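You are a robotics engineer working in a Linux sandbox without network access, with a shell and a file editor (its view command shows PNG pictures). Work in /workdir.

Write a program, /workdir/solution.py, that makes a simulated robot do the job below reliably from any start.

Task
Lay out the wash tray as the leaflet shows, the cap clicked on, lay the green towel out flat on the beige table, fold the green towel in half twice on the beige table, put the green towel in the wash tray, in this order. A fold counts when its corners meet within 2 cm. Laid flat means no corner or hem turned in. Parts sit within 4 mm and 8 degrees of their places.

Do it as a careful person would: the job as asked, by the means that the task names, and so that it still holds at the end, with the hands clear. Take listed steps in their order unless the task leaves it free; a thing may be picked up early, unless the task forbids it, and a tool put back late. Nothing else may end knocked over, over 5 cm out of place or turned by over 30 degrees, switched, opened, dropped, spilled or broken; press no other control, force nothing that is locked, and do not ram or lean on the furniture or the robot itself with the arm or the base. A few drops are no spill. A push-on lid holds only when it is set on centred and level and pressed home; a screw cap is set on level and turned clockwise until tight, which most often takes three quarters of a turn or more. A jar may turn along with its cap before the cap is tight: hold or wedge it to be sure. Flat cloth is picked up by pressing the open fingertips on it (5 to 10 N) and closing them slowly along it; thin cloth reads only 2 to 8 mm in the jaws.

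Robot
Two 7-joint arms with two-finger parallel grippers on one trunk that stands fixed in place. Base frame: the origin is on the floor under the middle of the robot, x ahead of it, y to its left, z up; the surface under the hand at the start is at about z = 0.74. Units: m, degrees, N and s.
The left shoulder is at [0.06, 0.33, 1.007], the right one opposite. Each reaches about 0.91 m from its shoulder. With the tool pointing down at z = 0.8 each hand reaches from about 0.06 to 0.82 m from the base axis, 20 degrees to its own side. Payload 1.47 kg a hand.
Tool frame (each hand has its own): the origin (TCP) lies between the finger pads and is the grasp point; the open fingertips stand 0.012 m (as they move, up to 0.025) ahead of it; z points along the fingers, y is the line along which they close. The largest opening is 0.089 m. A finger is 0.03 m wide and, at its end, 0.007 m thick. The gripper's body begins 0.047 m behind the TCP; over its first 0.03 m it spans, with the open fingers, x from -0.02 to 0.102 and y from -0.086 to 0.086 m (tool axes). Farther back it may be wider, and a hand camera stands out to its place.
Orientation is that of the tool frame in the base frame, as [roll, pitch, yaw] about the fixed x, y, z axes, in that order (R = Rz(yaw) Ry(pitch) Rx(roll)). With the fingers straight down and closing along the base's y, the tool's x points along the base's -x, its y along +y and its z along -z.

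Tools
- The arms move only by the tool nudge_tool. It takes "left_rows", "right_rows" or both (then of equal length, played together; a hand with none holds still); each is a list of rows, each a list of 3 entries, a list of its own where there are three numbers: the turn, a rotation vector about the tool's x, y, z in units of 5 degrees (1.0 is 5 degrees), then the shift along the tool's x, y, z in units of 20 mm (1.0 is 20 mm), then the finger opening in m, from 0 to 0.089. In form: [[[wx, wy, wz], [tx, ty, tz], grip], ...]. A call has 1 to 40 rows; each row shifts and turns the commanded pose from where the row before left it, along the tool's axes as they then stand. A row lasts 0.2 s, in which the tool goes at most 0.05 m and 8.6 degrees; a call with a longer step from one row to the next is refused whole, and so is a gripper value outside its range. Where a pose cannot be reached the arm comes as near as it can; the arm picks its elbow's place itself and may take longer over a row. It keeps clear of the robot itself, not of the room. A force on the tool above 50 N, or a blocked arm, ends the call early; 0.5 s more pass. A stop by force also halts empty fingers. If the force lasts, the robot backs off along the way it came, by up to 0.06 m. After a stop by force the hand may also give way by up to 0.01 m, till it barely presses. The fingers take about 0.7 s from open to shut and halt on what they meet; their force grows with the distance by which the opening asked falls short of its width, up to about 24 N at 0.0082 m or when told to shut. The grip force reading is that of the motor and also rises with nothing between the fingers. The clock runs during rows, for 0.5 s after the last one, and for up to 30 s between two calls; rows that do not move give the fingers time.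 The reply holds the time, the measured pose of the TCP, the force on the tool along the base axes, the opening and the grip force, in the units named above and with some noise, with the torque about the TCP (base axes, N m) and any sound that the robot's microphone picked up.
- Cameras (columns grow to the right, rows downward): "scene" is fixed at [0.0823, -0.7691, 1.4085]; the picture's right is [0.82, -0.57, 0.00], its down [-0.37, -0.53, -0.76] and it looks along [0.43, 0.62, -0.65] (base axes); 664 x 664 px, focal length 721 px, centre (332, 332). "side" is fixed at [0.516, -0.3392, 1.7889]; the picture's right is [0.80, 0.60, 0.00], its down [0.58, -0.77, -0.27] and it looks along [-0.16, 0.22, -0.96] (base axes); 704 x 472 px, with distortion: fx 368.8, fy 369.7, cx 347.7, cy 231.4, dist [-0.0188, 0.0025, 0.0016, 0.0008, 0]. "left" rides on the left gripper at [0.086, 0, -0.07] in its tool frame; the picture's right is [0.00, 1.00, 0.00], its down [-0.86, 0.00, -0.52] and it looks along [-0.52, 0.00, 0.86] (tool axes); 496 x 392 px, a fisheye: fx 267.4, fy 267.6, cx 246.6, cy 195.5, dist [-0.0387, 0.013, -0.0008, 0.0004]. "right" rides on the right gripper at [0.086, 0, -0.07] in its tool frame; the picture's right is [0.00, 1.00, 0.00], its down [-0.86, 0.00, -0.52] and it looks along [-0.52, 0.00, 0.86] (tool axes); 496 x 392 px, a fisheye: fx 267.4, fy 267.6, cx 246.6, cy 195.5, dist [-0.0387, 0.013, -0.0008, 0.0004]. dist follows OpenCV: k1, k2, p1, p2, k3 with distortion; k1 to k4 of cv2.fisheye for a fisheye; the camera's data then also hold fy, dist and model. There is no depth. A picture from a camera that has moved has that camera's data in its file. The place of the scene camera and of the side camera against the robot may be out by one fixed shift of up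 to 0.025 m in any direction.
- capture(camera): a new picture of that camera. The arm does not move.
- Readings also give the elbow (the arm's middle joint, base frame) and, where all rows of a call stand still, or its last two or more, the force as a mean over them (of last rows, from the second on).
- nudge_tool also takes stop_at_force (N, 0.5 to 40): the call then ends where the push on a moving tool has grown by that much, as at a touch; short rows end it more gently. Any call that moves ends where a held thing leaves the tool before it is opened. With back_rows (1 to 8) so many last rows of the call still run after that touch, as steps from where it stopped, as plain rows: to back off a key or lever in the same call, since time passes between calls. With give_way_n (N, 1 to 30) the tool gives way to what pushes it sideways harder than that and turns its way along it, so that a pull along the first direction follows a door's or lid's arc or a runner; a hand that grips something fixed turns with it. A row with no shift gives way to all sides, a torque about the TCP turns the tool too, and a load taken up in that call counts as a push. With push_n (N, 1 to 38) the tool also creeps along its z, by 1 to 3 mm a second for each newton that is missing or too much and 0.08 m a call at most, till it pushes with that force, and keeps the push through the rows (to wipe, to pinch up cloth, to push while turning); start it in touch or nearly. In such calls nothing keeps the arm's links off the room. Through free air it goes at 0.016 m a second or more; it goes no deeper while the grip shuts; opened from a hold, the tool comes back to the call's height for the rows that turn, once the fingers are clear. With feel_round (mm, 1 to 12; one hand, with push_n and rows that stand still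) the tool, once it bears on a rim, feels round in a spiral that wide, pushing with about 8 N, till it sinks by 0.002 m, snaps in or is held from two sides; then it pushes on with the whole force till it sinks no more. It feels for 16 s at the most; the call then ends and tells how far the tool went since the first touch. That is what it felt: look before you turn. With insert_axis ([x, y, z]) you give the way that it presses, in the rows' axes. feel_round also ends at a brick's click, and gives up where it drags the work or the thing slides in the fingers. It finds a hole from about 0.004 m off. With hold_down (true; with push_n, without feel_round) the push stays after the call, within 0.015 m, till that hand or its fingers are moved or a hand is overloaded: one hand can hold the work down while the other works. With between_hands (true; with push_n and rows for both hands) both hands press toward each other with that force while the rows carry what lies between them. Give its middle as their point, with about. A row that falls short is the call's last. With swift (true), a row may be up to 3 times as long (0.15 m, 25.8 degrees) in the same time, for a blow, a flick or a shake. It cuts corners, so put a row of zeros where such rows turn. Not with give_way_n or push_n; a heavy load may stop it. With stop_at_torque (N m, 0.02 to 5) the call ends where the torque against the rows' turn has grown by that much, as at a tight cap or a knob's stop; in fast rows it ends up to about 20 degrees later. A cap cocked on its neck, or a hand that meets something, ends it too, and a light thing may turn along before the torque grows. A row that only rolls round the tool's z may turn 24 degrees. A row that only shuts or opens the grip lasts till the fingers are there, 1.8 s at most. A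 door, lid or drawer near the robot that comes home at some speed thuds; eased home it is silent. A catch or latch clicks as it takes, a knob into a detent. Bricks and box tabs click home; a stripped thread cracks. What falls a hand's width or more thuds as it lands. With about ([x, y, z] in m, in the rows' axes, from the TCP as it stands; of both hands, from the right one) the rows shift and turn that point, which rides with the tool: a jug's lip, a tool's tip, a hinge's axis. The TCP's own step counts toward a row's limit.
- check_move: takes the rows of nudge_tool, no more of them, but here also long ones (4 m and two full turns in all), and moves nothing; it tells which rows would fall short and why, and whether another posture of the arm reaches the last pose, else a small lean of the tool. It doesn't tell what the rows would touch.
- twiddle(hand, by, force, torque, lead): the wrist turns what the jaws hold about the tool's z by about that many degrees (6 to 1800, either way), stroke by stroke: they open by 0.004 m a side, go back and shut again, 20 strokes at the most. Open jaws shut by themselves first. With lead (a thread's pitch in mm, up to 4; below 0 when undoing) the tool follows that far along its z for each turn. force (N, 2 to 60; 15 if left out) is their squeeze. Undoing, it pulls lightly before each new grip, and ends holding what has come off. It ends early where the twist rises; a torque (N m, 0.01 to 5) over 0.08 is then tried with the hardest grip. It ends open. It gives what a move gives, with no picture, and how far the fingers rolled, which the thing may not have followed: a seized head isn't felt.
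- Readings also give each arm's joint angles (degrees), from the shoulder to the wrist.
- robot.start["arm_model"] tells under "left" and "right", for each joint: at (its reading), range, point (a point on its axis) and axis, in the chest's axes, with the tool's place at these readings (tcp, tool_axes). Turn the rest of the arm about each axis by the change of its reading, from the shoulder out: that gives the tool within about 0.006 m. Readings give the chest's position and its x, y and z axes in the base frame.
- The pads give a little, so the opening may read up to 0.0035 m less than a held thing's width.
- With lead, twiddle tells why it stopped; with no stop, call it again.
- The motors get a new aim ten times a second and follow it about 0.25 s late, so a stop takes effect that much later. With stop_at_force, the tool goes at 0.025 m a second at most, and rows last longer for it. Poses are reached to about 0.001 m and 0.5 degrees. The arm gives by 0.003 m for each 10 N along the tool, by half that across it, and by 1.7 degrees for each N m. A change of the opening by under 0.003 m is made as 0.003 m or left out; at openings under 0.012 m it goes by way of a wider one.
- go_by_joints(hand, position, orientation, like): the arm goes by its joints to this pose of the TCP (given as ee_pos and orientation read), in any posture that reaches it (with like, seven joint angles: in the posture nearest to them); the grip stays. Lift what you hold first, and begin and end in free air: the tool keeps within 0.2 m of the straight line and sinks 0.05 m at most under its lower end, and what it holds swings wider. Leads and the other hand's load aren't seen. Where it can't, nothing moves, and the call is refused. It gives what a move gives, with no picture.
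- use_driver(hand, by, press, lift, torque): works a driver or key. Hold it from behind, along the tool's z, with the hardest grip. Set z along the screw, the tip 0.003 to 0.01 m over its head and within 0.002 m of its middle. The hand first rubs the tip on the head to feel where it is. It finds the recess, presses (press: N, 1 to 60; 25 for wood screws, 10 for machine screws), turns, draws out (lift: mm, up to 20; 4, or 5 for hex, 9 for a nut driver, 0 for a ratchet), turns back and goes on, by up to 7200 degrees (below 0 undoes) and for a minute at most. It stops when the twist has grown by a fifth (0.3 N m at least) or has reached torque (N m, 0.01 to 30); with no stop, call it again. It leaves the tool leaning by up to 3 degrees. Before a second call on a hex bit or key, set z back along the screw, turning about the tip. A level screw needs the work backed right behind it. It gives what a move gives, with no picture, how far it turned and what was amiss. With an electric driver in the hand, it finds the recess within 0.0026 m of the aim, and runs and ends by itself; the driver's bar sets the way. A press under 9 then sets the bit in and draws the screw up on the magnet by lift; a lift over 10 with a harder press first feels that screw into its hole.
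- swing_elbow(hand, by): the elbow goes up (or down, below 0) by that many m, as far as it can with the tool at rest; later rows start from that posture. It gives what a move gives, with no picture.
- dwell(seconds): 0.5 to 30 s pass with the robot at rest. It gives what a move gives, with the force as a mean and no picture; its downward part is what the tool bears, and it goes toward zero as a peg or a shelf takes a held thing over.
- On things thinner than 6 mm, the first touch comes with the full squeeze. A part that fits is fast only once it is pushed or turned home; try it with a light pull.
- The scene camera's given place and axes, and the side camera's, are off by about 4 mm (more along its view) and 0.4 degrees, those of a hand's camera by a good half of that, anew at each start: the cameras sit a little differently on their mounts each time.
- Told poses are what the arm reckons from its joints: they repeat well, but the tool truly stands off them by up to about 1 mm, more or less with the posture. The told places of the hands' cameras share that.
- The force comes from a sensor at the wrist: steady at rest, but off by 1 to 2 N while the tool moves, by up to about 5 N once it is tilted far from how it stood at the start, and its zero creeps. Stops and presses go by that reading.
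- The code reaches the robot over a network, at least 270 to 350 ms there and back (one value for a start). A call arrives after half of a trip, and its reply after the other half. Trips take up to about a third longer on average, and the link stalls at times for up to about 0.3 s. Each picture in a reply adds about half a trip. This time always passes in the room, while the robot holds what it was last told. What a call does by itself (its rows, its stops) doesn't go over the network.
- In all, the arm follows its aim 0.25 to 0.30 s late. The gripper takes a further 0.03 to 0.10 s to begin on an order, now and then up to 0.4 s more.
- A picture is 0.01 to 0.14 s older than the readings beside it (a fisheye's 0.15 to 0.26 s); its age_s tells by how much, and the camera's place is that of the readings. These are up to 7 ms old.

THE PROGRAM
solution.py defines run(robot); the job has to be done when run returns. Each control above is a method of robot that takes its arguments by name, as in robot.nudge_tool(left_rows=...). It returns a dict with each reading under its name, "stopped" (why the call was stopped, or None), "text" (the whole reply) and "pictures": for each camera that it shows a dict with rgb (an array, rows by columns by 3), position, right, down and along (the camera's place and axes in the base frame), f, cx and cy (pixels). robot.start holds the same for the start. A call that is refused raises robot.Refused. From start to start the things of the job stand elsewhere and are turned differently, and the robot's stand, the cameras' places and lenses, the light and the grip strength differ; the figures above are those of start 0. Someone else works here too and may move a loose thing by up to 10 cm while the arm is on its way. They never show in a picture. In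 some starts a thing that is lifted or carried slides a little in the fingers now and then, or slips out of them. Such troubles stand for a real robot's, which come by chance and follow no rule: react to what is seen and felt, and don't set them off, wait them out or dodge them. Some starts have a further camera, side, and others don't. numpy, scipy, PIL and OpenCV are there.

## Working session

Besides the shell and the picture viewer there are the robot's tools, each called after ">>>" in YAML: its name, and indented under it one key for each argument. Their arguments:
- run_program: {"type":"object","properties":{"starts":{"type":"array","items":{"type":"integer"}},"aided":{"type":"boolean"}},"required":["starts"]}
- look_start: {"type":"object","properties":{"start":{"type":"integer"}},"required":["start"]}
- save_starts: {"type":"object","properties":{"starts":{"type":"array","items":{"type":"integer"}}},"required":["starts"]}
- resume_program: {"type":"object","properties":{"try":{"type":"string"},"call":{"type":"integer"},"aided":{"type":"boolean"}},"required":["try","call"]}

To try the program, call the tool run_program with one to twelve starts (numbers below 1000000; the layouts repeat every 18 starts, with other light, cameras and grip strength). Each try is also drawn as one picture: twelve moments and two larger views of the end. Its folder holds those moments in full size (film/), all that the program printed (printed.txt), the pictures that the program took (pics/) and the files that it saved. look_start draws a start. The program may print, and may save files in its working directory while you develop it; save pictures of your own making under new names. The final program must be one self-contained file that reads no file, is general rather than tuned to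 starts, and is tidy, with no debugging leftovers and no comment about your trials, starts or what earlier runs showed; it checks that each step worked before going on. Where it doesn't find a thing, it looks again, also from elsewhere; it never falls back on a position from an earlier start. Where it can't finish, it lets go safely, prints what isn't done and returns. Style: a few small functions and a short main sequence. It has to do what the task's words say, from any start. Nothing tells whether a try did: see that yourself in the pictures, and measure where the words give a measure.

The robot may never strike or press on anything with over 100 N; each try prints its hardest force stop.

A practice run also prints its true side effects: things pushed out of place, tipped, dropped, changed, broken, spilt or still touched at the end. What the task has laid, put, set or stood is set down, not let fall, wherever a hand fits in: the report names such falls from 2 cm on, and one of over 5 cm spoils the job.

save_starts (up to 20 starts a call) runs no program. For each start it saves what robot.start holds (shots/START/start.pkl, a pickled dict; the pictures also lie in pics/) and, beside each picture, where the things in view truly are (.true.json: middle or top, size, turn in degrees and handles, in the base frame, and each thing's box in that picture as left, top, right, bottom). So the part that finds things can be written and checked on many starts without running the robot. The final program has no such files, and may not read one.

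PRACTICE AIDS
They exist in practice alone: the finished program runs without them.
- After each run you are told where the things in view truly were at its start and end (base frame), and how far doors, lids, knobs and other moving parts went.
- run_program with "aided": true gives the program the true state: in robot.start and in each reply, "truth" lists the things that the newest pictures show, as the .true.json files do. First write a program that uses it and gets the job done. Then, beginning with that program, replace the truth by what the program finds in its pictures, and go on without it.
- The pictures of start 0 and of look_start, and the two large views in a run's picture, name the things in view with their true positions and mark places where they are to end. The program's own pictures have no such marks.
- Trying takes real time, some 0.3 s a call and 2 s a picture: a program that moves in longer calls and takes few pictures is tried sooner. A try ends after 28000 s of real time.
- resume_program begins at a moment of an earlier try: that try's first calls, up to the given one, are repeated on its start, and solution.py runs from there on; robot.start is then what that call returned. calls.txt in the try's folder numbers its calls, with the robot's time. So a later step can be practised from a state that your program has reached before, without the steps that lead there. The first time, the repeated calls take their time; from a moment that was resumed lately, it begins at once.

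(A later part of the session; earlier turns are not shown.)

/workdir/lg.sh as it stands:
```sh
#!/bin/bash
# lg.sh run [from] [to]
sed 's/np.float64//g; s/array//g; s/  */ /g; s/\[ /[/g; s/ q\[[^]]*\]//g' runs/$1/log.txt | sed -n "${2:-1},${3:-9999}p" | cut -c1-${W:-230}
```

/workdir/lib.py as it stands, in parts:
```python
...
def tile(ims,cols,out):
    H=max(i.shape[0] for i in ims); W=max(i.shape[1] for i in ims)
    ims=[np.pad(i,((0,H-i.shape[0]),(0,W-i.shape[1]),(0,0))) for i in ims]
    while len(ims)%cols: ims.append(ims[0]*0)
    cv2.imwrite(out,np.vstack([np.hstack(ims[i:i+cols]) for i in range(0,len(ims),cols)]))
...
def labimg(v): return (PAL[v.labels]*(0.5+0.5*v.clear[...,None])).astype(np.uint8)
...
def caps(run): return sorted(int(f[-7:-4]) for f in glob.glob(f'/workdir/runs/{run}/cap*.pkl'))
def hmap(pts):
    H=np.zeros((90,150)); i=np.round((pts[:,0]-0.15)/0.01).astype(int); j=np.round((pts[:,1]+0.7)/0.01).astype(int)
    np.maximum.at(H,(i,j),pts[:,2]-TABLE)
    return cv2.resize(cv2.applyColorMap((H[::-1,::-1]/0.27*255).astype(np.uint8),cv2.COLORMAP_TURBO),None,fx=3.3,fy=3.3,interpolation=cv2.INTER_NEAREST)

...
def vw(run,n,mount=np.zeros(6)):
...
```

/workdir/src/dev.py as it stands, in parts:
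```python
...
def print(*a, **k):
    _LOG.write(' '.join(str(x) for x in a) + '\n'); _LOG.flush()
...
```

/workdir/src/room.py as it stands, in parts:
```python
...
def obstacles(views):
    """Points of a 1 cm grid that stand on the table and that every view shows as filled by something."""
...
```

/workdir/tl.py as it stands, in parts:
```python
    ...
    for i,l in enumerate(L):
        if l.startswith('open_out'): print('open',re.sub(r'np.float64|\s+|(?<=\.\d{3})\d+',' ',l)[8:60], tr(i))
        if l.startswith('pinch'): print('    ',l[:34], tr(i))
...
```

```bash
cd /workdir && ls -d runs/009*; for r in runs/009*; do echo == $r; grep -n 'real\|^plan\|^seated\|^down\|snap\|Failed' $r/log.txt | sed 's/np.float64//g; s/array//g; s/  */ /g; s/\(\.[0-9][0-9][0-9][0-9]\)[0-9]*/\1/g' | awk '/real/{t=$(NF-2); next} {print t, $0}' | cut -c1-130 | head -32; done
```

```text
runs/009_start0
runs/009_start1
runs/009_start11
runs/009_start3
runs/009_start8
runs/009_start9
== runs/009_start0
66 33:plan soap dish ((0.0180), 'right', (180, 0, 0.058), ([ 0.5008, -0.305 , 0.02 , 89.924 ])) [ 0.5289 -0.1669 0.7862]
114 60:down [ 0.0004 0.0001 -0.0001] 0.0
143 73:seated soap dish 0.0011 0.0004 0.0003
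143 74:plan soap ((0.0200), 'right', (180, -15, 0.044), ([ 0.478 , -0.1601, 0. , 20.4728])) [0.7239 0.0244 0.8268]
155 92:down [ 0.0004 -0.0002 0.0001] 0.0
155 95:plan soap ((0.0163), 'right', (180, 0, 0.044), ([ 0.5017, -0.3044, 0.024 , 89.5836])) [ 0.478 -0.1601 0.7924]
198 117:down [ 0.0004 0.0007 -0. ] 0.0
225 130:seated soap 0.0010 0.0470 0.0005
225 131:plan scrubber ((0.0199), 'right', (0, 0, 0.032), ([ 0.5017, -0.3984, 0.018 , 179.6075])) [ 0.6019 -0.0389 0.8606]
235 148:plan scrubber ((0.0182), 'right', (0, 0, 0.032), ([ 0.5017, -0.3984, 0.018 , 179.6075])) [ 0.6016 -0.0422 0.8606]
247 152:plan scrubber ((0.0267), 'right', (0, 0, 0.032), ([ 0.5017, -0.3984, 0.018 , 179.6075])) [ 0.5655 -0.0006 0.8606]
274 175:down [0.0012 0.0002 0.005 ] 0.0038
304 188:seated scrubber 0.0022 0.0316 0.0004
304 189:plan bottle ((0.0103), 'left', (160, 0, 0.05), ([ 0.4783, -0.1595, 0. , -172.1114])) [0.6291 0.2513 0.8586]
329 208:down [-0.0004 -0.0008 -0.0002] 0.0
329 211:plan bottle ((0.0300), 'right', (0, 0, 0.05), ([ 0.5016, -0.4802, 0.008 , 179.5977])) [ 0.4783 -0.1595 0.8886]
398 240:down [ 0.0009 0.0009 -0.0003] 1.8692e-05
438 253:seated bottle 0.0007 17.1123 0.0001
438 254:plan bottle ((0.0140), 'right', (0, 0, 0.05), ([ 0.5029, -0.4795, 0.008 , 179.8876])) [ 0.5036 -0.4793 0.8526]
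473 278:down [-0.0006 0.0004 -0. ] 0.0020
513 292:seated bottle 0.0007 1.1292 0.0003
513 293:plan cap ((0.0126), 'right', (320, -15, 0.033), ([ 0.4784, -0.1591, 0. , 173.8267])) [ 0.7338 -0.0692 0.8949]
532 318:down [-0.0008 0.001 0.0056] 0.0
532 323:plan cap ((0.0152), 'right', (0, 0, 0.033), ([ 0.5036, -0.479 , 0.094 , -179. ])) [ 0.4784 -0.1591 0.8895]
592 351:plan cap ((0.0120), 'right', (0, 0, 0.033), ([ 0.5036, -0.479 , 0.094 , -89. ])) [ 0.4758 -0.1575 0.8495]
630 374:plan cap ((0.0120), 'right', (0, 0, 0.033), ([ 0.5036, -0.479 , 0.094 , -89. ])) [ 0.4764 -0.157 0.8495]
746 401:plan cap ((0.0122), 'right', (0, 0, 0.033), ([ 0.5036, -0.479 , 0.094 , -179. ])) [ 0.457 -0.0858 0.8495]
814 425:down [-0.0003 -0.0008 -0.0088] 0.0009
814 430:down [ 0.001 0.0003 -0.0007] 0.0
814 434:plan cap ((0.0121), 'right', (0, 0, 0.033), ([ 0.5036, -0.479 , 0.094 , -179. ])) [ 0.3584 -0.1588 0.8495]
896 457:down [ 0.0003 0.0006 -0.0079] 0.0
896 462:down [ 0. -0.0005 -0.0026] 0.0
== runs/009_start1
57 32:plan soap dish ((0.0130), 'right', (0, 0, 0.058), ([ 0.5003, -0.2554, 0.02 , 90.1928])) [0.6419 0.023 0.7862]
91 57:down [-0.0002 0. -0.0008] 8.2158e-05
117 70:seated soap dish 0.0008 0.3816 0.0008
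117 71:plan soap ((0.0155), 'right', (0, 0, 0.044), ([ 0.5004, -0.2547, 0.024 , 90.5201])) [ 0.4584 -0.102 0.7924]
142 96:down [ 0.0014 -0.0006 0.0008] 0.0006
171 110:seated soap 0.0030 0.1463 0.0014
171 111:plan soap ((0.0062), 'right', (0, 0, 0.044), ([ 0.5004, -0.2547, 0.024 , 90.5201])) [ 0.5021 -0.2573 0.8374]
200 135:down [ 0.0007 -0.0003 0.0011] 0.0
231 148:seated soap 0.0022 0.3901 0.0005
231 149:plan scrubber ((0.0158), 'right', (180, 0, 0.032), ([ 0.5016, -0.3486, 0.018 , 0.1677])) [0.559 0.1431 0.8606]
265 180:down [ 0.0002 -0.0001 -0.0003] 0.0
296 194:seated scrubber 0.0018 0.8535 0.0014
296 195:plan bottle ((0.0307), 'left', (0, 0, 0.05), ([ 0.5357, -0.1098, 0. , 46.8972])) [0.6499 0.2508 0.8236]
312 214:down [ 0.001 -0.0007 0.0001] 0.0
312 218:plan bottle ((0.0300), 'right', (0, 0, 0.05), ([ 0.5041, -0.4305, 0.008 , 180.5171])) [ 0.5357 -0.1098 0.8886]
385 244:down [-0.0008 0.0007 0.0009] 0.0060
422 258:seated bottle 0.0014 43.4522 0.0003
422 259:plan bottle ((0.0140), 'right', (0, 0, 0.05), ([ 0.5037, -0.4304, 0.008 , 180.4522])) [ 0.5034 -0.429 0.8526]
460 289:down [ 0.0003 -0.0002 -0.0003] 0.0030
500 302:seated bottle 0.0003 1.8025 0.0007
500 303:plan cap ((0.0450), 'left', (0, 0, 0.033), ([ 0.5353, -0.1094, 0. , -27.5063])) [0.7161 0.1575 0.7845]
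582 337:plan cap ((0.0564), 'left', (0, 0, 0.033), ([ 0.5353, -0.1094, 0. , -13.6953])) [0.6874 0.1162 0.7845]
595 354:down [ 0.0008 -0.0005 0.0004] 0.0
595 358:plan cap ((0.0120), 'right', (0, 0, 0.033), ([ 0.5053, -0.43 , 0.094 , 269. ])) [ 0.5353 -0.1094 0.8495]
662 384: #250 471.2 (7.2) nudge {'push_n': 28} r [0.5073, -0.4308, 0.8594] F[-6.22, -0.8, 20.12] g32.8/26 q[3, 6, -16, 128, 3, 44,
662 388:down [ 0.002 -0.0008 -0.0041] 0.0
707 403:seated cap 0.0156 2.8102e-15 0.0117
707 404:plan cap ((0.0037), 'right', (140, -54, 0.033), ([ 0.5359, -0.1098, 0. , 304.7596])) [ 0.5251 -0.4067 0.8979]
900 420:seated cap 0.0138 2.8102e-15 0.0098
900 421:plan cap ((0.0037), 'right', (160, -54, 0.033), ([ 0.5356, -0.1098, 0. , 304.9804])) [ 0.5196 -0.4055 0.8979]
1060 437:seated cap 0.0142 2.8102e-15 0.0116
1060 438:plan cap ((0.0036), 'right', (160, -54, 0.033), ([ 0.5357, -0.1098, 0. , 304.9334])) [ 0.5199 -0.4052 0.8979]
== runs/009_start11
67 32:plan soap dish ((0.0216), 'right', (0, 0, 0.058), ([ 0.6003, -0.3038, 0.02 , 90.1058])) [ 0.5002 -0.1312 0.7862]
110 58:down [ 0.0012 -0.0002 -0.0003] 0.0001
143 71:seated soap dish 0.0011 0.1256 0.0001
143 72:plan soap ((0.0152), 'right', (0, 0, 0.044), ([ 0.6013, -0.3028, 0.024 , 90.1528])) [0.6571 0.0167 0.7924]
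219 110:plan soap ((0.0154), 'right', (0, 0, 0.044), ([ 0.6013, -0.3028, 0.024 , 90.1528])) [ 0.5999 -0.1448 0.7924]
251 133:down [ 0.0009 -0.0003 0.0009] 0.0008
284 146:seated soap 0.0014 0.5699 -0.0006
284 147:plan scrubber ((0.0270), 'right', (180, -30, 0.032), ([ 0.6357, -0.1589, 0. , 22.2132])) [0.7863 0.0562 0.8281]
298 165:down [ 0.0004 -0.0004 0. ] 0.0
298 169:plan scrubber ((0.0300), 'right', (180, 0, 0.032), ([ 0.6012, -0.3969, 0.018 , -0.0009])) [ 0.6357 -0.1589 0.8606]
352 193:down [-0.0006 0.0008 -0.0003] 0.0
385 207:seated scrubber 0.0011 0.4337 -0.0001
385 208:plan bottle ((0.0409), 'left', (0, 0, 0.05), ([ 0.5759, -0.1583, 0. , 72.6017])) [0.744 0.2028 0.8236]
409 227:down [-0.0013 0.0004 0.0161] 0.0
409 230:plan bottle ((0.0300), 'right', (0, 0, 0.05), ([ 0.6019, -0.4788, 0.008 , 180.0911])) [ 0.5759 -0.1583 0.8886]
457 237:plan bottle ((0.0300), 'right', (0, 0, 0.05), ([ 0.6019, -0.4788, 0.008 , 180.0911])) [ 0.5786 -0.1462 0.8886]
500 261:down [ 0.0004 -0.0002 0.0004] 0.0
537 275:seated bottle 0.0007 1.4500 -0.0005
537 276:plan cap ((0.0288), 'right', (0, -15, 0.033), ([ 0.6357, -0.158 , 0. , 163.4407])) [ 0.7564 -0.0183 0.7899]
623 311:plan cap ((0.0121), 'right', (20, 0, 0.033), ([ 0.6022, -0.4784, 0.094 , -88.5 ])) [ 0.7192 -0.075 0.8495]
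678 335: #231 486.8 (7.6) nudge {'push_n': 28} r [0.6042, -0.4808, 0.858] F[-5.37, -0.68, 19.11] g32.8/27 q[-47, 30, 37, 102, -22,
678 339:down [ 0.002 -0.0024 -0.0055] 0.0
785 369:plan cap ((0.0130), 'right', (0, 0, 0.033), ([ 0.6022, -0.4784, 0.094 , -178.5 ])) [0.3759 0.2961 0.8495]
871 392:plan cap ((0.0128), 'right', (0, 0, 0.033), ([ 0.6022, -0.4784, 0.094 , -178.5 ])) [0.3758 0.2967 0.8495]
894 400:plan cap ((0.0126), 'right', (60, 0, 0.033), ([ 0.6022, -0.4784, 0.094 , -178.5 ])) [0.451 0.2357 0.8895]
908 406:plan cap ((0.0129), 'right', (60, 0, 0.033), ([ 0.6022, -0.4784, 0.094 , -178.5 ])) [0.4374 0.2402 0.8495]
920 419:plan cap ((0.0127), 'right', (60, 0, 0.033), ([ 0.6022, -0.4784, 0.094 , -178.5 ])) [0.437 0.2367 0.8495]
946 423:plan cap ((0.0143), 'right', (80, 0, 0.033), ([ 0.6022, -0.4784, 0.094 , -178.5 ])) [0.3987 0.1901 0.8895]
981 446: raise Failed(f"the {part.name} is not in its place")
981 447:<run_path>.Failed: the cap is not in its place
== runs/009_start3
65 32:plan soap dish ((0.0081), 'right', (180, -30, 0.058), ([ 0.4153, -0.1599, 0. , 94.8644])) [ 0.6197 -0.2015 0.8202]
97 50:down [ 0.0005 -0.0001 0.0007] 0.0
97 54:plan soap dish ((0.0208), 'right', (0, 0, 0.058), ([ 0.501 , -0.3048, 0.02 , 90.0787])) [ 0.4153 -0.1599 0.7862]
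148 78:down [0.0001 0.0003 0.0004] 0.0
184 91:seated soap dish 0.0007 0.2634 7.3758e-06
184 92:plan soap ((0.0200), 'right', (0, 0, 0.044), ([ 0.5012, -0.3042, 0.024 , 90.3487])) [ 0.6497 -0.0369 0.8274]
213 117:down [-0.0005 0.0003 0.0009] 0.0
244 130:seated soap 0.0009 0.1263 -0.0001
244 131:plan scrubber ((0.0166), 'right', (0, -15, 0.032), ([ 0.5959, -0.0403, 0. , 163.4542])) [0.6439 0.0862 0.7949]
260 149:down [0.0009 0.0004 0.0033] 0.0
260 153:plan scrubber ((0.0300), 'right', (0, 0, 0.032), ([ 0.5016, -0.3984, 0.018 , 180.0249])) [ 0.5959 -0.0403 0.8606]
310 178:down [-0.0001 -0.0002 -0.0004] 0.0
347 191:seated scrubber 0.0022 0.3175 8.7293e-05
347 192:plan bottle ((0.0589), 'left', (20, -15, 0.05), ([ 0.5955, -0.0399, 0. , 75.4914])) [0.7566 0.0643 0.8231]
370 211:down [-0.0002 -0.0003 -0.0007] 0.0
370 214:plan bottle ((0.0300), 'right', (0, 0, 0.05), ([ 0.5022, -0.4806, 0.008 , 180.155 ])) [ 0.5955 -0.0399 0.8886]
441 244:down [-0. -0.0003 0.001 ] 0.0032
485 257:seated bottle 0.0010 2.3511 -9.9425e-05
485 258:plan cap ((0.0121), 'right', (0, 0, 0.033), ([ 0.5028, -0.4809, 0.094 , 178. ])) [ 0.5474 -0.1374 0.8495]
520 284: #184 370.5 (7.4) nudge {'push_n': 28} r [0.506, -0.4812, 0.8584] F[-4.88, 2.14, 19.2] g32.5/25 q[-9, 8, -9, 126, 2, 44, -
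520 287:down [ 0.0032 -0.0003 -0.0051] 0.0017
564 303:seated cap 0.0142 0.0 0.0104
564 304:plan cap ((0.0042), 'right', (240, -42, 0.033), ([ 0.5362, -0.1595, 0. , 214.9048])) [ 0.5182 -0.4592 0.9007]
703 320:seated cap 0.0136 0.0 0.0100
703 321:plan cap ((0.0044), 'right', (240, -54, 0.033), ([ 0.5353, -0.1592, 0. , 215.0403])) [ 0.5192 -0.4575 0.8979]
893 337:seated cap 0.0142 0.0 0.0102
893 338:plan cap ((0.0043), 'right', (240, -54, 0.033), ([ 0.5356, -0.1592, 0. , 214.9529])) [ 0.5194 -0.457 0.8979]
1053 354:seated cap 0.0139 0.0 0.0107
1053 355:plan cap ((0.0046), 'right', (240, -54, 0.033), ([ 0.5359, -0.1593, 0. , 214.9613])) [ 0.5191 -0.4571 0.8979]
1211 371:seated cap 0.0143 0.0 0.0102
1211 372:plan cap ((0.0045), 'right', (240, -42, 0.033), ([ 0.5356, -0.1593, 0. , 214.9274])) [ 0.518 -0.459 0.9007]
1371 388:seated cap 0.0142 0.0 0.0104
== runs/009_start8
63 33:plan soap dish ((0.0138), 'right', (0, 0, 0.058), ([ 0.5504, -0.2548, 0.02 , 90.1258])) [ 0.6129 -0.1252 0.7862]
106 57:down [ 0.0005 0. -0. ] 0.0005
137 70:seated soap dish 0.0003 0.2095 0.0002
137 71:plan soap ((0.0106), 'left', (90, 15, 0.074), ([ 0.4052, -0.0504, 0. , 58.1338])) [0.6532 0.2247 0.891 ]
217 109:plan soap ((0.0140), 'left', (180, 0, 0.044), ([ 0.4052, -0.0504, 0. , 33.3943])) [0.659 0.2287 0.8974]
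233 126:down [-0.0008 -0.0004 -0.0001] 0.0
233 129:plan soap ((0.0163), 'right', (180, 0, 0.044), ([ 0.5509, -0.2549, 0.024 , 90.2704])) [ 0.4052 -0.0504 0.7924]
298 155:down [ 0.0004 -0.0003 -0.0002] 0.0
325 168:seated soap 0.0013 0.0538 0.0003
325 169:plan scrubber ((0.0300), 'right', (0, 0, 0.032), ([ 0.5509, -0.3485, 0.018 , 180.0457])) [ 0.5034 -0.0831 0.8606]
361 194:down [ 0. -0.0003 0.0004] 0.0
394 207:seated scrubber 0.0009 0.2257 0.0015
394 208:plan bottle ((0.0671), 'left', (0, 0, 0.05), ([ 0.5853, -0.1097, 0. , 101.7268])) [0.6303 0.1262 0.8236]
416 227:down [-0.0002 -0.0006 0.0003] 0.0
416 230:plan bottle ((0.0300), 'right', (0, 0, 0.05), ([ 0.5512, -0.4303, 0.008 , 180.0857])) [ 0.5853 -0.1097 0.8886]
481 256:down [-0.0003 0.0002 0.0001] 0.0014
518 269:seated bottle 0.0004 4.2674 0.0001
518 270:plan cap ((0.0306), 'left', (0, -15, 0.033), ([ 0.5845, -0.1091, 0. , 154.7351])) [0.7266 0.0649 0.7899]
542 289:down [ 0.0001 -0. 0. ] 0.0
542 293:plan cap ((0.0121), 'right', (0, 0, 0.033), ([ 0.5519, -0.4296, 0.094 , 176. ])) [ 0.5845 -0.1091 0.8495]
615 319: #215 453.9 (8.0) nudge {'push_n': 28} r [0.5571, -0.4303, 0.867] F[-5.16, 0.49, 21.92] g32.0/25 q[-4, 13, -7, 118, 2, 47,
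615 329:down [ 0.0052 -0.004 0.0021] 0.0
712 343:seated cap 0.0141 0.0 0.0103
712 344:plan cap ((0.0015), 'right', (200, -15, 0.033), ([ 0.5871, -0.1112, 0. , 209.0602])) [ 0.5693 -0.4223 0.9049]
869 370:down [-0.0004 -0.0004 0.0478] 0.0
869 380:plan cap ((0.0120), 'right', (0, 0, 0.033), ([ 0.5519, -0.4296, 0.094 , 176. ])) [ 0.5871 -0.1112 0.8495]
923 386:plan cap ((0.0120), 'right', (0, 0, 0.033), ([ 0.5519, -0.4296, 0.094 , 266. ])) [ 0.6084 -0.1123 0.8495]
933 401:plan cap ((0.0120), 'right', (0, 0, 0.033), ([ 0.5519, -0.4296, 0.094 , 266. ])) [ 0.6054 -0.1139 0.8495]
960 428:plan cap ((0.0120), 'right', (0, 0, 0.033), ([ 0.5519, -0.4296, 0.094 , 266. ])) [ 0.6064 -0.1149 0.8495]
991 436:plan cap ((0.0094), 'right', (0, 0, 0.033), ([ 0.5519, -0.4296, 0.094 , 176. ])) [ 0.6294 -0.1084 0.8495]
1030 462:down [ 0.0002 0.0003 -0.0085] 0.0
1030 471:down [ 0.001 -0.0008 0.0228] 0.0
== runs/009_start9
61 34:plan soap dish ((0.0240), 'right', (180, -15, 0.058), ([ 0.4746, -0.1595, 0. , 40.1346])) [ 0.6994 -0.0046 0.8217]
138 72:plan soap dish ((0.0144), 'right', (0, 0, 0.058), ([ 0.5003, -0.3045, 0.02 , 90.0691])) [ 0.6889 -0.0096 0.8212]
220 111:plan soap dish ((0.0137), 'right', (0, 0, 0.058), ([ 0.5003, -0.3045, 0.02 , 90.0691])) [ 0.6907 -0.0125 0.8212]
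259 134:down [0.0011 0.0003 0.0006] 0.0003
288 147:seated soap dish 0.0012 0.4887 0.0007
288 148:plan soap ((0.0159), 'right', (0, 0, 0.044), ([ 0.5012, -0.3034, 0.024 , 90.5663])) [ 0.5671 -0.0916 0.7924]
316 172:down [-0.0003 -0.0002 0.0005] 0.0
350 186:seated soap 0.0003 0.8226 0.0002
350 187:plan scrubber ((0.0300), 'right', (180, 0, 0.032), ([ 0.5007, -0.3978, 0.018 , 0.0221])) [0.558 0.0346 0.8606]
389 221:down [ 0.0005 -0.0003 0.005 ] 0.0
389 226:down [0.0003 0.0004 0.006 ] 0.0
389 230:plan scrubber ((0.0300), 'right', (180, 0, 0.032), ([ 0.5007, -0.3978, 0.018 , 0.0221])) [ 0.5351 -0.1598 0.8606]
489 253:down [-0. 0.0001 -0.0001] 0.0
523 266:seated scrubber 0.0019 0.1433 0.0003
523 267:plan bottle ((0.0233), 'left', (0, 0, 0.05), ([ 0.5387, -0.1611, 0. , -164.3506])) [0.6596 0.2417 0.8586]
547 287:down [-0.0003 -0.0002 0.0006] 0.0
547 290:plan bottle ((0.0300), 'right', (0, 0, 0.05), ([ 0.503 , -0.4815, 0.008 , 179.7926])) [ 0.5387 -0.1611 0.8886]
624 318:down [-0. -0.0002 0.0001] 0.0052
668 331:seated bottle 0.0005 40.4657 8.5885e-05
668 332:plan bottle ((0.0140), 'right', (0, 0, 0.05), ([ 0.5042, -0.4811, 0.008 , 180.0343])) [ 0.5047 -0.481 0.8526]
707 357:down [-0.0002 -0.0006 0.0001] 0.0
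748 371:seated bottle 0.0006 1.0119 -1.0284e-05
748 372:plan cap ((0.0535), 'left', (0, 0, 0.033), ([ 0.5386, -0.1606, 0. , 61.0154])) [0.6592 0.1487 0.7845]
773 391:down [-0. -0.0005 -0.0005] 0.0
773 395:plan cap ((0.0123), 'right', (0, 0, 0.033), ([ 0.5044, -0.4805, 0.094 , 91. ])) [ 0.5386 -0.1606 0.8495]
857 421: #274 581.5 (8.4) nudge {'push_n': 28} r [0.507, -0.481, 0.868] F[-5.96, 1.68, 22.61] g31.9/27 q[-4, 8, -14, 125, 2, 46, 6
857 431:down [0.0021 0.0001 0.0038] 0.0008
965 446:seated cap 0.0123 1.0955e-14 0.0107
965 447:plan cap ((0.0031), 'right', (340, -54, 0.033), ([ 0.5397, -0.1602, 0. , 127.8515])) [ 0.5178 -0.4574 0.8979]
1174 479:plan cap ((0.0162), 'right', (0, 0, 0.033), ([ 0.5044, -0.4805, 0.094 , -179. ])) [0.2757 0.2866 0.8495]
1187 484:plan cap ((0.0162), 'right', (0, 0, 0.033), ([ 0.5044, -0.4805, 0.094 , -179. ])) [0.1809 0.1875 0.8495]
1249 505:plan cap ((0.0162), 'right', (0, 0, 0.033), ([ 0.5044, -0.4805, 0.094 , -179. ])) [0.2673 0.2879 0.8495]
```

```bash
cd /workdir && export W=200; ./lg.sh 009_start1 376 404; echo; ./lg.sh 009_start8 312 345; echo; ./lg.sh 009_start0 323 432 | grep -v capture
```

```text
 TRUE white push cap [0.505, -0.428, 0.881] 1.0 0
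 #247 capture right real 662 took 2.4
 TRUE white push cap [0.505, -0.429, 0.881] 1.0 0
inhand [0.5053 -0.4299 0.1293 -91.3 ] [0. 0. 0.0032 0. ] 0.33
 #248 465.6 (3.2) nudge r [0.505, -0.4299, 0.8917] F[-0.2, -0.4, 0.1] g32.8/27 
 TRUE white push cap [0.505, -0.429, 0.874] 2.0 1
 #249 468.4 (5.9) nudge {'stop_at_force': 4} r [0.5058, -0.4303, 0.8712] F[-0.4, -0.6, 1.0] g32.8/27 STOP
 TRUE white push cap [0.506, -0.429, 0.854] 2.0 1
 #250 471.2 (7.2) nudge {'push_n': 28} r [0.5073, -0.4308, 0.8594] F[-6.22, -0.8, 20.12] g32.8/26 heard: snap
 TRUE yellow lotion bottle [0.507, -0.43, 0.801] -90.0 1
 TRUE white push cap [0.508, -0.43, 0.852] 3.0 1
 TRUE wash tray [0.399, -0.342, 0.754] -89.0 0
down [0.002 -0.0008 -0.0041] 0.0
 #251 473.7 (4.4) nudge r [0.5066, -0.4306, 0.8597] F[-0.19, -0.45, 0.28] g44.9/0 
 TRUE yellow lotion bottle [0.506, -0.43, 0.801] -90.0 0
 TRUE white push cap [0.506, -0.43, 0.853] 3.0 0
 #252 475.1 (1.8) nudge r [0.5044, -0.4298, 0.896] F[-0.1, -0.3, 0.0] g44.9/0 
 #253 476.6 (1.9) nudge r [0.5056, -0.4298, 1.0099] F[0.2, -0.5, 0.0] g44.9/0 
 #254 478.2 (3.0) go_by r [0.4649, -0.3723, 1.0104] F[-0.4, -0.9, 0.6] g44.9/0 
 #255 479.6 (1.9) nudge r [0.4648, -0.3728, 0.8994] F[-0.1, -0.3, 0.2] g88.7/0 
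 #256 capture right real 693 took 2.0
 #257 481.5 (2.1) nudge r [0.4642, -0.3726, 1.0098] F[-0.3, -0.6, -0.3] g88.7/0 
 #258 487.1 (7.9) go_by r [0.4653, -0.4872, 1.0104] F[0.0, -0.5, 0.0] g88.7/0 
 #259 488.5 (1.7) nudge r [0.4652, -0.4877, 0.8997] F[0.0, -0.7, 0.1] g88.7/0 
 #260 capture right real 707 took 2.3
tray [0.3994 -0.3419 0. 0.8675] 0.875968992248062
spot cap [0.5153 -0.418 0.094 269. ] 0.44
seated cap 0.015666595438007545 2.8102913122353564e-15 0.011706123986334707
plan cap ((0.0037599212116212824), 'right', (140, -54, 0.033), ([0.5359, -0.1098, 0. , 304.7596])) [0.5251 -0.4067 0.8979]

 #212 capture right real 615 took 2.5
inhand [0.5526 -0.4282 0.1304 176.2 ] [0. 0. -0.0016 0. ] 0.69
 #213 448.3 (2.8) nudge r [0.5523, -0.4305, 0.892] F[-0.3, -0.1, 0.2] g32.0/26 
 TRUE white push cap [0.554, -0.43, 0.873] 70.0 0
 #214 451.0 (6.7) nudge {'stop_at_force': 4} r [0.5525, -0.4296, 0.8728] F[-0.6, 0.0, 1.2] g32.0/26 STOP
 TRUE yellow lotion bottle [0.553, -0.429, 0.801] -95.0 1
 TRUE white push cap [0.554, -0.429, 0.854] 70.0 0
 #215 453.9 (8.0) nudge {'push_n': 28} r [0.5571, -0.4303, 0.867] F[-5.16, 0.49, 21.92] g32.0/25 heard: snap
 TRUE yellow lotion bottle [0.555, -0.43, 0.802] -94.0 4
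 TRUE white push cap [0.558, -0.43, 0.853] 71.0 4
 #216 471.0 (47.0) nudge {'push_n': 28, 'feel_round': 4} r [0.5571, -0.4336, 0.8656] F[-1.26, 0.35, 8.53] g32.0/25 the right tool went since the first touch: [-0.0002, -0.0035, -0.0013]
 TRUE white soap dish [0.555, -0.257, 0.769] -89.0 0
 TRUE pink soap [0.555, -0.257, 0.777] 92.0 0
 TRUE orange hand scrubber [0.557, -0.351, 0.773] 91.0 0
 TRUE yellow lotion bottle [0.557, -0.433, 0.801] -93.0 0
 TRUE white push cap [0.557, -0.433, 0.852] 71.0 0
 TRUE wash tray [0.451, -0.344, 0.754] -89.0 0
down [0.0052 -0.004 0.0021] 0.0
 #217 473.1 (5.0) nudge r [0.557, -0.4336, 0.8657] F[-0.06, -0.03, 0.24] g45.2/0 
 TRUE white push cap [0.557, -0.433, 0.853] 71.0 0
 #218 474.7 (2.1) nudge r [0.5547, -0.4336, 0.9095] F[-0.2, -0.3, -0.1] g45.2/0 
 #219 476.1 (2.0) nudge r [0.5539, -0.4338, 1.0101] F[-0.4, -0.1, -0.3] g45.2/0 
 #220 479.6 (4.6) go_by r [0.5117, -0.3726, 1.01] F[0.1, -0.1, 0.2] g45.2/0 
 #221 481.0 (2.0) nudge r [0.5119, -0.3723, 0.9007] F[-0.2, 0.0, 0.6] g88.8/0 
 #222 capture right real 698 took 2.2
 #223 483.1 (2.2) nudge r [0.511, -0.3725, 1.0084] F[0.0, 0.1, -0.4] g88.8/0 
 #224 488.8 (7.5) go_by r [0.5117, -0.487, 1.0097] F[-0.2, 0.1, 0.3] g88.8/0 
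 #225 490.4 (1.9) nudge r [0.5124, -0.4869, 0.9011] F[-0.2, -0.2, 0.7] g88.8/0 
 #226 capture right real 712 took 2.4
tray [0.4514 -0.3438 0. 1.0703] 0.8615384615384616
spot cap [0.5647 -0.4236 0.094 176. ] 0.49
seated cap 0.014135367114666514 0.0 0.010393812279278061
plan cap ((0.0015902568837159268), 'right', (200, -15, 0.033), ([0.5871, -0.1112, 0. , 209.0602])) [0.5693 -0.4223 0.9049]
 #227 522.5 (34.0) nudge r [0.5113, -0.4866, 1.0083] F[0.0, 0.2, -0.4] g88.8/0 

plan cap ((0.01527629487798275), 'right', (0, 0, 0.033), ([0.5036, -0.479 , 0.094 , -179. ])) [0.4784 -0.1591 0.8895]
 #205 394.1 (3.3) nudge r [0.4651, -0.1451, 1.0095] F[-0.1, 0.0, -0.3] g44.8/0 
 TRUE yellow lotion bottle [0.467, -0.499, 0.801] -68.0 0
 #206 396.3 (3.1) go_by r [0.4783, -0.1594, 1.01] F[0.0, 0.3, -0.3] g44.8/0 
 #207 397.8 (2.7) nudge r [0.4844, -0.1564, 0.9018] F[-6.2, -0.2, 36.7] g89.3/2 
 TRUE white soap dish [0.403, -0.335, 0.769] -69.0 0
 TRUE wash tray [0.335, -0.453, 0.754] -69.0 0
 TRUE yellow lotion bottle [0.467, -0.499, 0.801] -69.0 0
 TRUE wash tray [0.336, -0.453, 0.754] -69.0 0
spot cap [0.4769 -0.1566 0. 173.8267] 0.72
 #209 400.0 (3.3) nudge r [0.4816, -0.16, 0.9876] F[0.1, 0.1, -0.1] g88.5/0 
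 TRUE white soap dish [0.403, -0.336, 0.769] -69.0 0
 TRUE pink soap [0.404, -0.336, 0.777] -69.0 0
 TRUE yellow lotion bottle [0.467, -0.499, 0.801] -68.0 0
 #210 401.2 (2.9) go_by r [0.4766, -0.1564, 1.0101] F[0.1, 0.1, -0.4] g88.5/0 
 #211 403.1 (4.0) nudge r [0.4859, -0.1554, 0.9039] F[-1.0, 0.4, 5.1] g88.8/1 STOP stops so far: 1, the hardest at 52 N stopped in row 4 (right hand): the force on the tool passed its limit at 52 N (t
 TRUE orange hand scrubber [0.438, -0.423, 0.773] -69.0 0
 TRUE yellow lotion bottle [0.466, -0.499, 0.801] -68.0 0
 TRUE wash tray [0.335, -0.453, 0.754] -69.0 0
spot cap [0.4758 -0.1575 0. 173.8267] 0.82
 #213 405.1 (3.2) nudge r [0.4911, -0.1561, 0.9055] F[1.3, 2.0, 4.5] g85.1/0 STOP stops so far: 2, the hardest at 58 N stopped in row 4 (right hand): the force on the tool passed its limit at 58 N (th
 TRUE orange hand scrubber [0.438, -0.422, 0.773] -69.0 0
 #214 406.3 (3.1) nudge {'stop_at_force': 5} r [0.492, -0.1573, 0.9097] F[0.1, -1.9, 9.0] g56.3/8 STOP stops so far: 2, the hardest at 58 N
 TRUE orange hand scrubber [0.438, -0.423, 0.773] -69.0 0
 #215 408.4 (4.3) nudge r [0.4911, -0.1586, 0.9111] F[-0.37, -2.04, 11.38] g48.7/10 stops so far: 2, the hardest at 58 N
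 #216 410.4 (4.0) nudge r [0.488, -0.1546, 0.9554] F[0.2, 0.0, -0.4] g45.1/0 stops so far: 2, the hardest at 58 N
plan cap ((0.012032071002792447), 'right', (0, 0, 0.033), ([0.5036, -0.479 , 0.094 , -89. ])) [0.4758 -0.1575 0.8495]
 #217 412.0 (2.9) nudge r [0.4873, -0.1548, 1.0091] F[0.2, 0.4, -0.2] g45.1/0 stops so far: 2, the hardest at 58 N
 #218 413.2 (2.1) go_by r [0.4759, -0.1578, 1.0093] F[0.3, 0.1, 0.0] g45.1/0 stops so far: 2, the hardest at 58 N
 #219 415.1 (4.1) nudge r [0.494, -0.1527, 0.9171] F[-0.1, 0.7, 1.4] g88.8/0 STOP stops so far: 3, the hardest at 58 N stopped in row 3 (right hand): the arm was blocked (hand on something outside); t
 TRUE white soap dish [0.403, -0.335, 0.769] -69.0 0
 TRUE pink soap [0.404, -0.336, 0.777] -70.0 0
 TRUE orange hand scrubber [0.439, -0.422, 0.773] -69.0 0
 TRUE yellow lotion bottle [0.466, -0.499, 0.801] -69.0 0
spot cap [0.4753 -0.1572 0. 173.8267] 0.91
 #221 417.2 (2.9) nudge r [0.4949, -0.1542, 1.0096] F[-0.2, 0.3, 0.0] g88.8/0 stops so far: 3, the hardest at 58 N
 #222 418.4 (2.5) go_by r [0.4752, -0.1575, 1.0104] F[0.2, 0.1, 0.0] g88.8/0 stops so far: 3, the hardest at 58 N
 #223 420.2 (3.6) nudge r [0.4889, -0.152, 0.9058] F[-1.7, 0.2, 4.8] g88.8/1 STOP stops so far: 4, the hardest at 61 N stopped in row 4 (right hand): the force on the tool passed its limit at 61 N (th
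spot cap [0.4764 -0.157 0. 173.8267] 0.89
 #225 422.3 (3.7) nudge r [0.4938, -0.1534, 0.9056] F[1.3, 1.3, 3.1] g84.8/0 STOP stops so far: 5, the hardest at 61 N stopped in row 4 (right hand): the force on the tool passed its limit at 57 N (th
 TRUE orange hand scrubber [0.438, -0.422, 0.773] -69.0 0
 #226 423.5 (3.9) nudge {'stop_at_force': 5} r [0.494, -0.1557, 0.9109] F[-0.5, -2.5, 12.5] g56.8/9 STOP stops so far: 5, the hardest at 61 N
 TRUE white push cap [0.476, -0.152, 0.751] 65.0 0
 #227 430.7 (12.9) nudge r [0.4931, -0.1569, 0.9114] F[-1.9, -2.72, 14.07] g50.4/12 stops so far: 5, the hardest at 61 N
 TRUE white push cap [0.475, -0.152, 0.751] 66.0 0
 #228 432.2 (3.2) nudge r [0.4883, -0.152, 0.9545] F[-0.3, 0.0, -0.2] g45.1/0 stops so far: 5, the hardest at 61 N
 TRUE white push cap [0.473, -0.147, 0.751] 65.0 0
plan cap ((0.01202517634912304), 'right', (0, 0, 0.033), ([0.5036, -0.479 , 0.094 , -89. ])) [0.4764 -0.157 0.8495]
 #229 433.9 (2.7) nudge r [0.4882, -0.1523, 1.0098] F[0.2, 0.0, -0.8] g45.1/0 stops so far: 5, the hardest at 61 N
 #230 435.0 (2.2) go_by r [0.4762, -0.1568, 1.0103] F[0.6, 0.3, -0.3] g45.1/0 stops so far: 5, the hardest at 61 N
 #231 436.5 (2.8) nudge r [0.4793, -0.1557, 0.8843] F[0.0, 0.5, 3.1] g88.8/1 stops so far: 5, the hardest at 61 N
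 TRUE yellow lotion bottle [0.466, -0.499, 0.801] -68.0 0
 TRUE white push cap [0.458, -0.095, 0.752] 152.0 1
 TRUE white push cap [0.456, -0.086, 0.751] 171.0 0
spot cap NOT FOUND [(([0.4811, -0.1686, 0. , 173.8267]), (0.275)), (None, 0.0)]
 #233 438.6 (3.3) nudge r [0.4788, -0.1564, 1.0052] F[0.1, 0.0, -0.5] g88.5/0 stops so far: 5, the hardest at 61 N
 #234 443.4 (8.5) go_by r [0.36, -0.3996, 1.0997] F[0.2, 0.6, -0.1] g88.5/0 stops so far: 5, the hardest at 61 N
 TRUE yellow lotion bottle [0.466, -0.499, 0.801] -69.0 0
 #235 446.2 (5.0) go_by l [0.4305, 0.0507, 1.0904] F[0.7, -0.5, 0.2] g62.4/0 stops so far: 5, the hardest at 61 N
 TRUE yellow lotion bottle [0.466, -0.498, 0.801] -69.0 0
 #236 448.6 (4.8) nudge l [0.4298, 0.0491, 1.0896] F[0.7, -0.5, 0.3] g88.8/0 stops so far: 5, the hardest at 61 N
 #238 453.6 (8.7) go_by l [0.6906, 0.2199, 1.0895] F[0.1, -0.6, -0.1] g88.8/0 stops so far: 5, the hardest at 61 N
 #240 458.7 (9.3) go_by l [0.3598, 0.4002, 1.0998] F[0.9, -0.6, 0.4] g88.8/0 stops so far: 5, the hardest at 61 N
 #242 462.1 (5.7) go_by r [0.4301, -0.0511, 1.0899] F[0.0, 0.2, -0.4] g88.5/0 stops so far: 5, the hardest at 61 N
 #244 468.1 (10.6) go_by r [0.69, -0.13, 1.0905] F[-0.2, 0.2, -0.1] g88.5/0 stops so far: 5, the hardest at 61 N
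 #246 473.4 (9.1) go_by r [0.3595, -0.4002, 1.0996] F[0.5, 0.4, -0.1] g88.5/0 stops so far: 5, the hardest at 61 N
spot cap [0.457 -0.0858 0. 79.0237] 0.89
plan cap ((0.012243048964746747), 'right', (0, 0, 0.033), ([0.5036, -0.479 , 0.094 , -179. ])) [0.457 -0.0858 0.8495]
 #248 481.8 (15.3) go_by r [0.4568, -0.0858, 1.0099] F[0.3, 0.3, -0.1] g88.5/0 stops so far: 5, the hardest at 61 N
 #249 483.2 (3.3) nudge r [0.4572, -0.0864, 0.8795] F[0.1, 0.2, -0.5] g88.8/0 stops so far: 5, the hardest at 61 N
spot cap [0.4566 -0.0855 0. 79.0237] 1.0
 #251 485.1 (2.9) nudge r [0.4573, -0.0851, 0.8195] F[0.0, 0.4, 0.0] g88.8/0 stops so far: 5, the hardest at 61 N
spot cap [0.4559 -0.0852 0. 79.0237] 1.0
 #253 487.0 (3.1) nudge r [0.455, -0.0849, 0.7998] F[0.1, 0.1, -0.3] g52.9/0 stops so far: 5, the hardest at 61 N
 #254 489.1 (4.2) nudge {'stop_at_force': 5} r [0.4556, -0.0854, 0.7692] F[0.0, 0.4, -0.2] g52.9/0 stops so far: 5, the hardest at 61 N
 #255 490.8 (3.2) nudge r [0.4556, -0.0855, 0.7694] F[0.02, 0.34, -0.18] g36.7/0 stops so far: 5, the hardest at 61 N
 #256 492.7 (4.5) nudge r [0.4556, -0.0855, 0.7694] F[-0.02, 0.29, -0.06] g32.8/24 stops so far: 5, the hardest at 61 N
 TRUE white push cap [0.456, -0.086, 0.752] 171.0 0
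inhand [0.4556 -0.0855 -0.0001 78.7 ] [0. 0. 0.0004 0. ] 0.78
 #258 499.6 (17.8) nudge r [0.5055, -0.4798, 0.8983] F[0.6, 0.2, -0.2] g32.5/22 stops so far: 5, the hardest at 61 N
 TRUE white push cap [0.507, -0.479, 0.88] -78.0 0
 TRUE white push cap [0.507, -0.479, 0.881] -78.0 0
inhand [0.5055 -0.4798 0.1288 -179.0014] [0. 0. -0.0005 0. ] 0.53
 #260 501.3 (3.0) nudge r [0.5038, -0.4781, 0.8932] F[0.1, 0.2, -0.4] g32.5/22 stops so far: 5, the hardest at 61 N
 TRUE white push cap [0.505, -0.478, 0.876] -78.0 0
 #261 504.8 (8.8) nudge {'stop_at_force': 4} r [0.5033, -0.4798, 0.8547] F[0.1, 0.2, 0.0] g32.5/22 stops so far: 5, the hardest at 61 N
 TRUE white push cap [0.505, -0.48, 0.837] -78.0 0
down [-0.0003 -0.0008 -0.0088] 0.0009605231613499084
 #262 509.0 (10.1) nudge r [0.3569, -0.1593, 0.8512] F[0.3, 0.1, -0.2] g32.5/22 stops so far: 5, the hardest at 61 N
 TRUE white push cap [0.358, -0.158, 0.833] -29.0 0
 #263 513.5 (10.3) nudge {'stop_at_force': 4} r [0.3594, -0.1585, 0.7688] F[0.2, 0.2, -0.3] g31.9/22 STOP stops so far: 5, the hardest at 61 N
 TRUE white push cap [0.36, -0.157, 0.752] -27.0 0
down [0.001 0.0003 -0.0007] 0.0
 #264 515.2 (3.7) nudge r [0.3593, -0.159, 0.7692] F[0.09, 0.23, -0.22] g45.1/0 stops so far: 5, the hardest at 61 N
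 TRUE white push cap [0.36, -0.157, 0.751] -27.0 0
```

```bash
cd /workdir && python3 - <<'E'
exec(open('lib.py').read())
run='009_start0'; V=[vw(run,n) for n in caps(run)[:9]]
print([ (t['name'],{k:v for k,v in t.items() if k not in('name','box')}) for v in V for t in v.truth.values() if 'leaflet' in t['name']][:1])
t0=time.time(); P=obstacles(V); print(time.time()-t0)
ims=[np.vstack([v.rgb[::-1,::-1,::-1],labimg(v)[::-1,::-1]])[::1] for v in V[:6]]
ims=[cv2.resize(i,None,fx=.62,fy=.62,interpolation=cv2.INTER_AREA) for i in ims]
tile(ims,6,'v/c.png'); cv2.imwrite('v/d.png',hmap(P))
E
./lg.sh 009_start0 293 322 | grep -v capture
```

```text
[('wash tray leaflet', {'centre': [0.706, -0.331, 0.873], 'size': [0.42, 0.193, 0.265], 'yaw': -89.0, 'tilt': 0, 'foot_top_z': [0.74, 1.005]})]
0.20258665084838867
plan cap ((0.012612817658708385), 'right', (320, -15, 0.033), ([0.4784, -0.1591, 0. , 173.8267])) [0.7338 -0.0692 0.8949]
 #191 363.5 (3.9) nudge r [0.4631, -0.5363, 1.0104] F[0.3, 0.0, -0.6] g88.8/0 
 #192 366.9 (3.7) go_by r [0.6964, -0.0567, 1.0105] F[-0.1, 0.3, -0.4] g88.8/0 
 #193 369.3 (2.8) nudge r [0.7143, -0.0488, 0.8862] F[0.2, 0.4, -0.4] g88.8/0 
spot cap [0.7371 -0.0743 0.006 172.408 ] 0.82
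 #195 371.2 (2.1) nudge r [0.7252, -0.0609, 0.8295] F[-0.2, 0.4, -0.2] g88.8/0 
spot cap [0.7368 -0.0756 0.006 172.408 ] 0.46
 #197 373.1 (1.6) nudge r [0.7285, -0.0663, 0.8106] F[0.1, 0.1, -0.1] g52.9/0 
 #198 375.3 (2.3) nudge {'stop_at_force': 5} r [0.7333, -0.0721, 0.7801] F[-0.1, -0.2, 0.0] g52.9/0 
 #199 376.7 (1.8) nudge r [0.7333, -0.0718, 0.7802] F[-0.08, 0.14, -0.18] g36.7/0 
 #200 378.8 (2.5) nudge r [0.7332, -0.0718, 0.7803] F[-0.07, 0.15, -0.14] g31.9/23 
 TRUE white push cap [0.736, -0.073, 0.752] 61.0 0
 #201 382.9 (8.8) nudge r [0.4752, -0.1555, 0.8946] F[0.7, 0.9, -0.5] g31.9/23 
 TRUE white soap dish [0.404, -0.335, 0.769] -69.0 0
 TRUE pink soap [0.405, -0.336, 0.777] -70.0 0
 TRUE orange hand scrubber [0.439, -0.422, 0.773] -69.0 0
 TRUE yellow lotion bottle [0.467, -0.499, 0.801] -69.0 0
 TRUE white push cap [0.478, -0.157, 0.865] 62.0 0
 TRUE wash tray [0.336, -0.453, 0.754] -69.0 0
 #202 388.8 (13.1) nudge {'stop_at_force': 4} r [0.4742, -0.1546, 0.7805] F[0.1, 0.3, 0.0] g31.9/23 STOP
 TRUE white soap dish [0.403, -0.335, 0.769] -69.0 0
 TRUE orange hand scrubber [0.439, -0.423, 0.773] -69.0 0
 TRUE white push cap [0.477, -0.156, 0.752] 63.0 0
down [-0.0008 0.001 0.0056] 0.0
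 #203 390.5 (2.8) nudge r [0.4744, -0.1547, 0.7805] F[-0.02, 0.33, -0.03] g44.8/0 
 TRUE white push cap [0.477, -0.156, 0.751] 63.0 0
 #204 392.0 (3.0) nudge r [0.4652, -0.1448, 0.8292] F[1.0, 0.1, -0.7] g44.8/0 
 TRUE white soap dish [0.403, -0.336, 0.769] -69.0 0
```

```bash
cd /workdir && python3 - <<'E'
import cv2,numpy as np
a=cv2.imread('v/c.png'); b=cv2.imread('v/d.png'); s=cv2.imread('runs/009_start0/film/00_0s.png'); s=cv2.resize(s,(480,480))
row=np.hstack([np.pad(b,((0,480-b.shape[0]),(0,0),(0,0))),s]); row=np.pad(row,((0,0),(0,a.shape[1]-row.shape[1]),(0,0)))
cv2.imwrite('v/c.png',np.vstack([a,row]))
E
```

```text
(no output)
```

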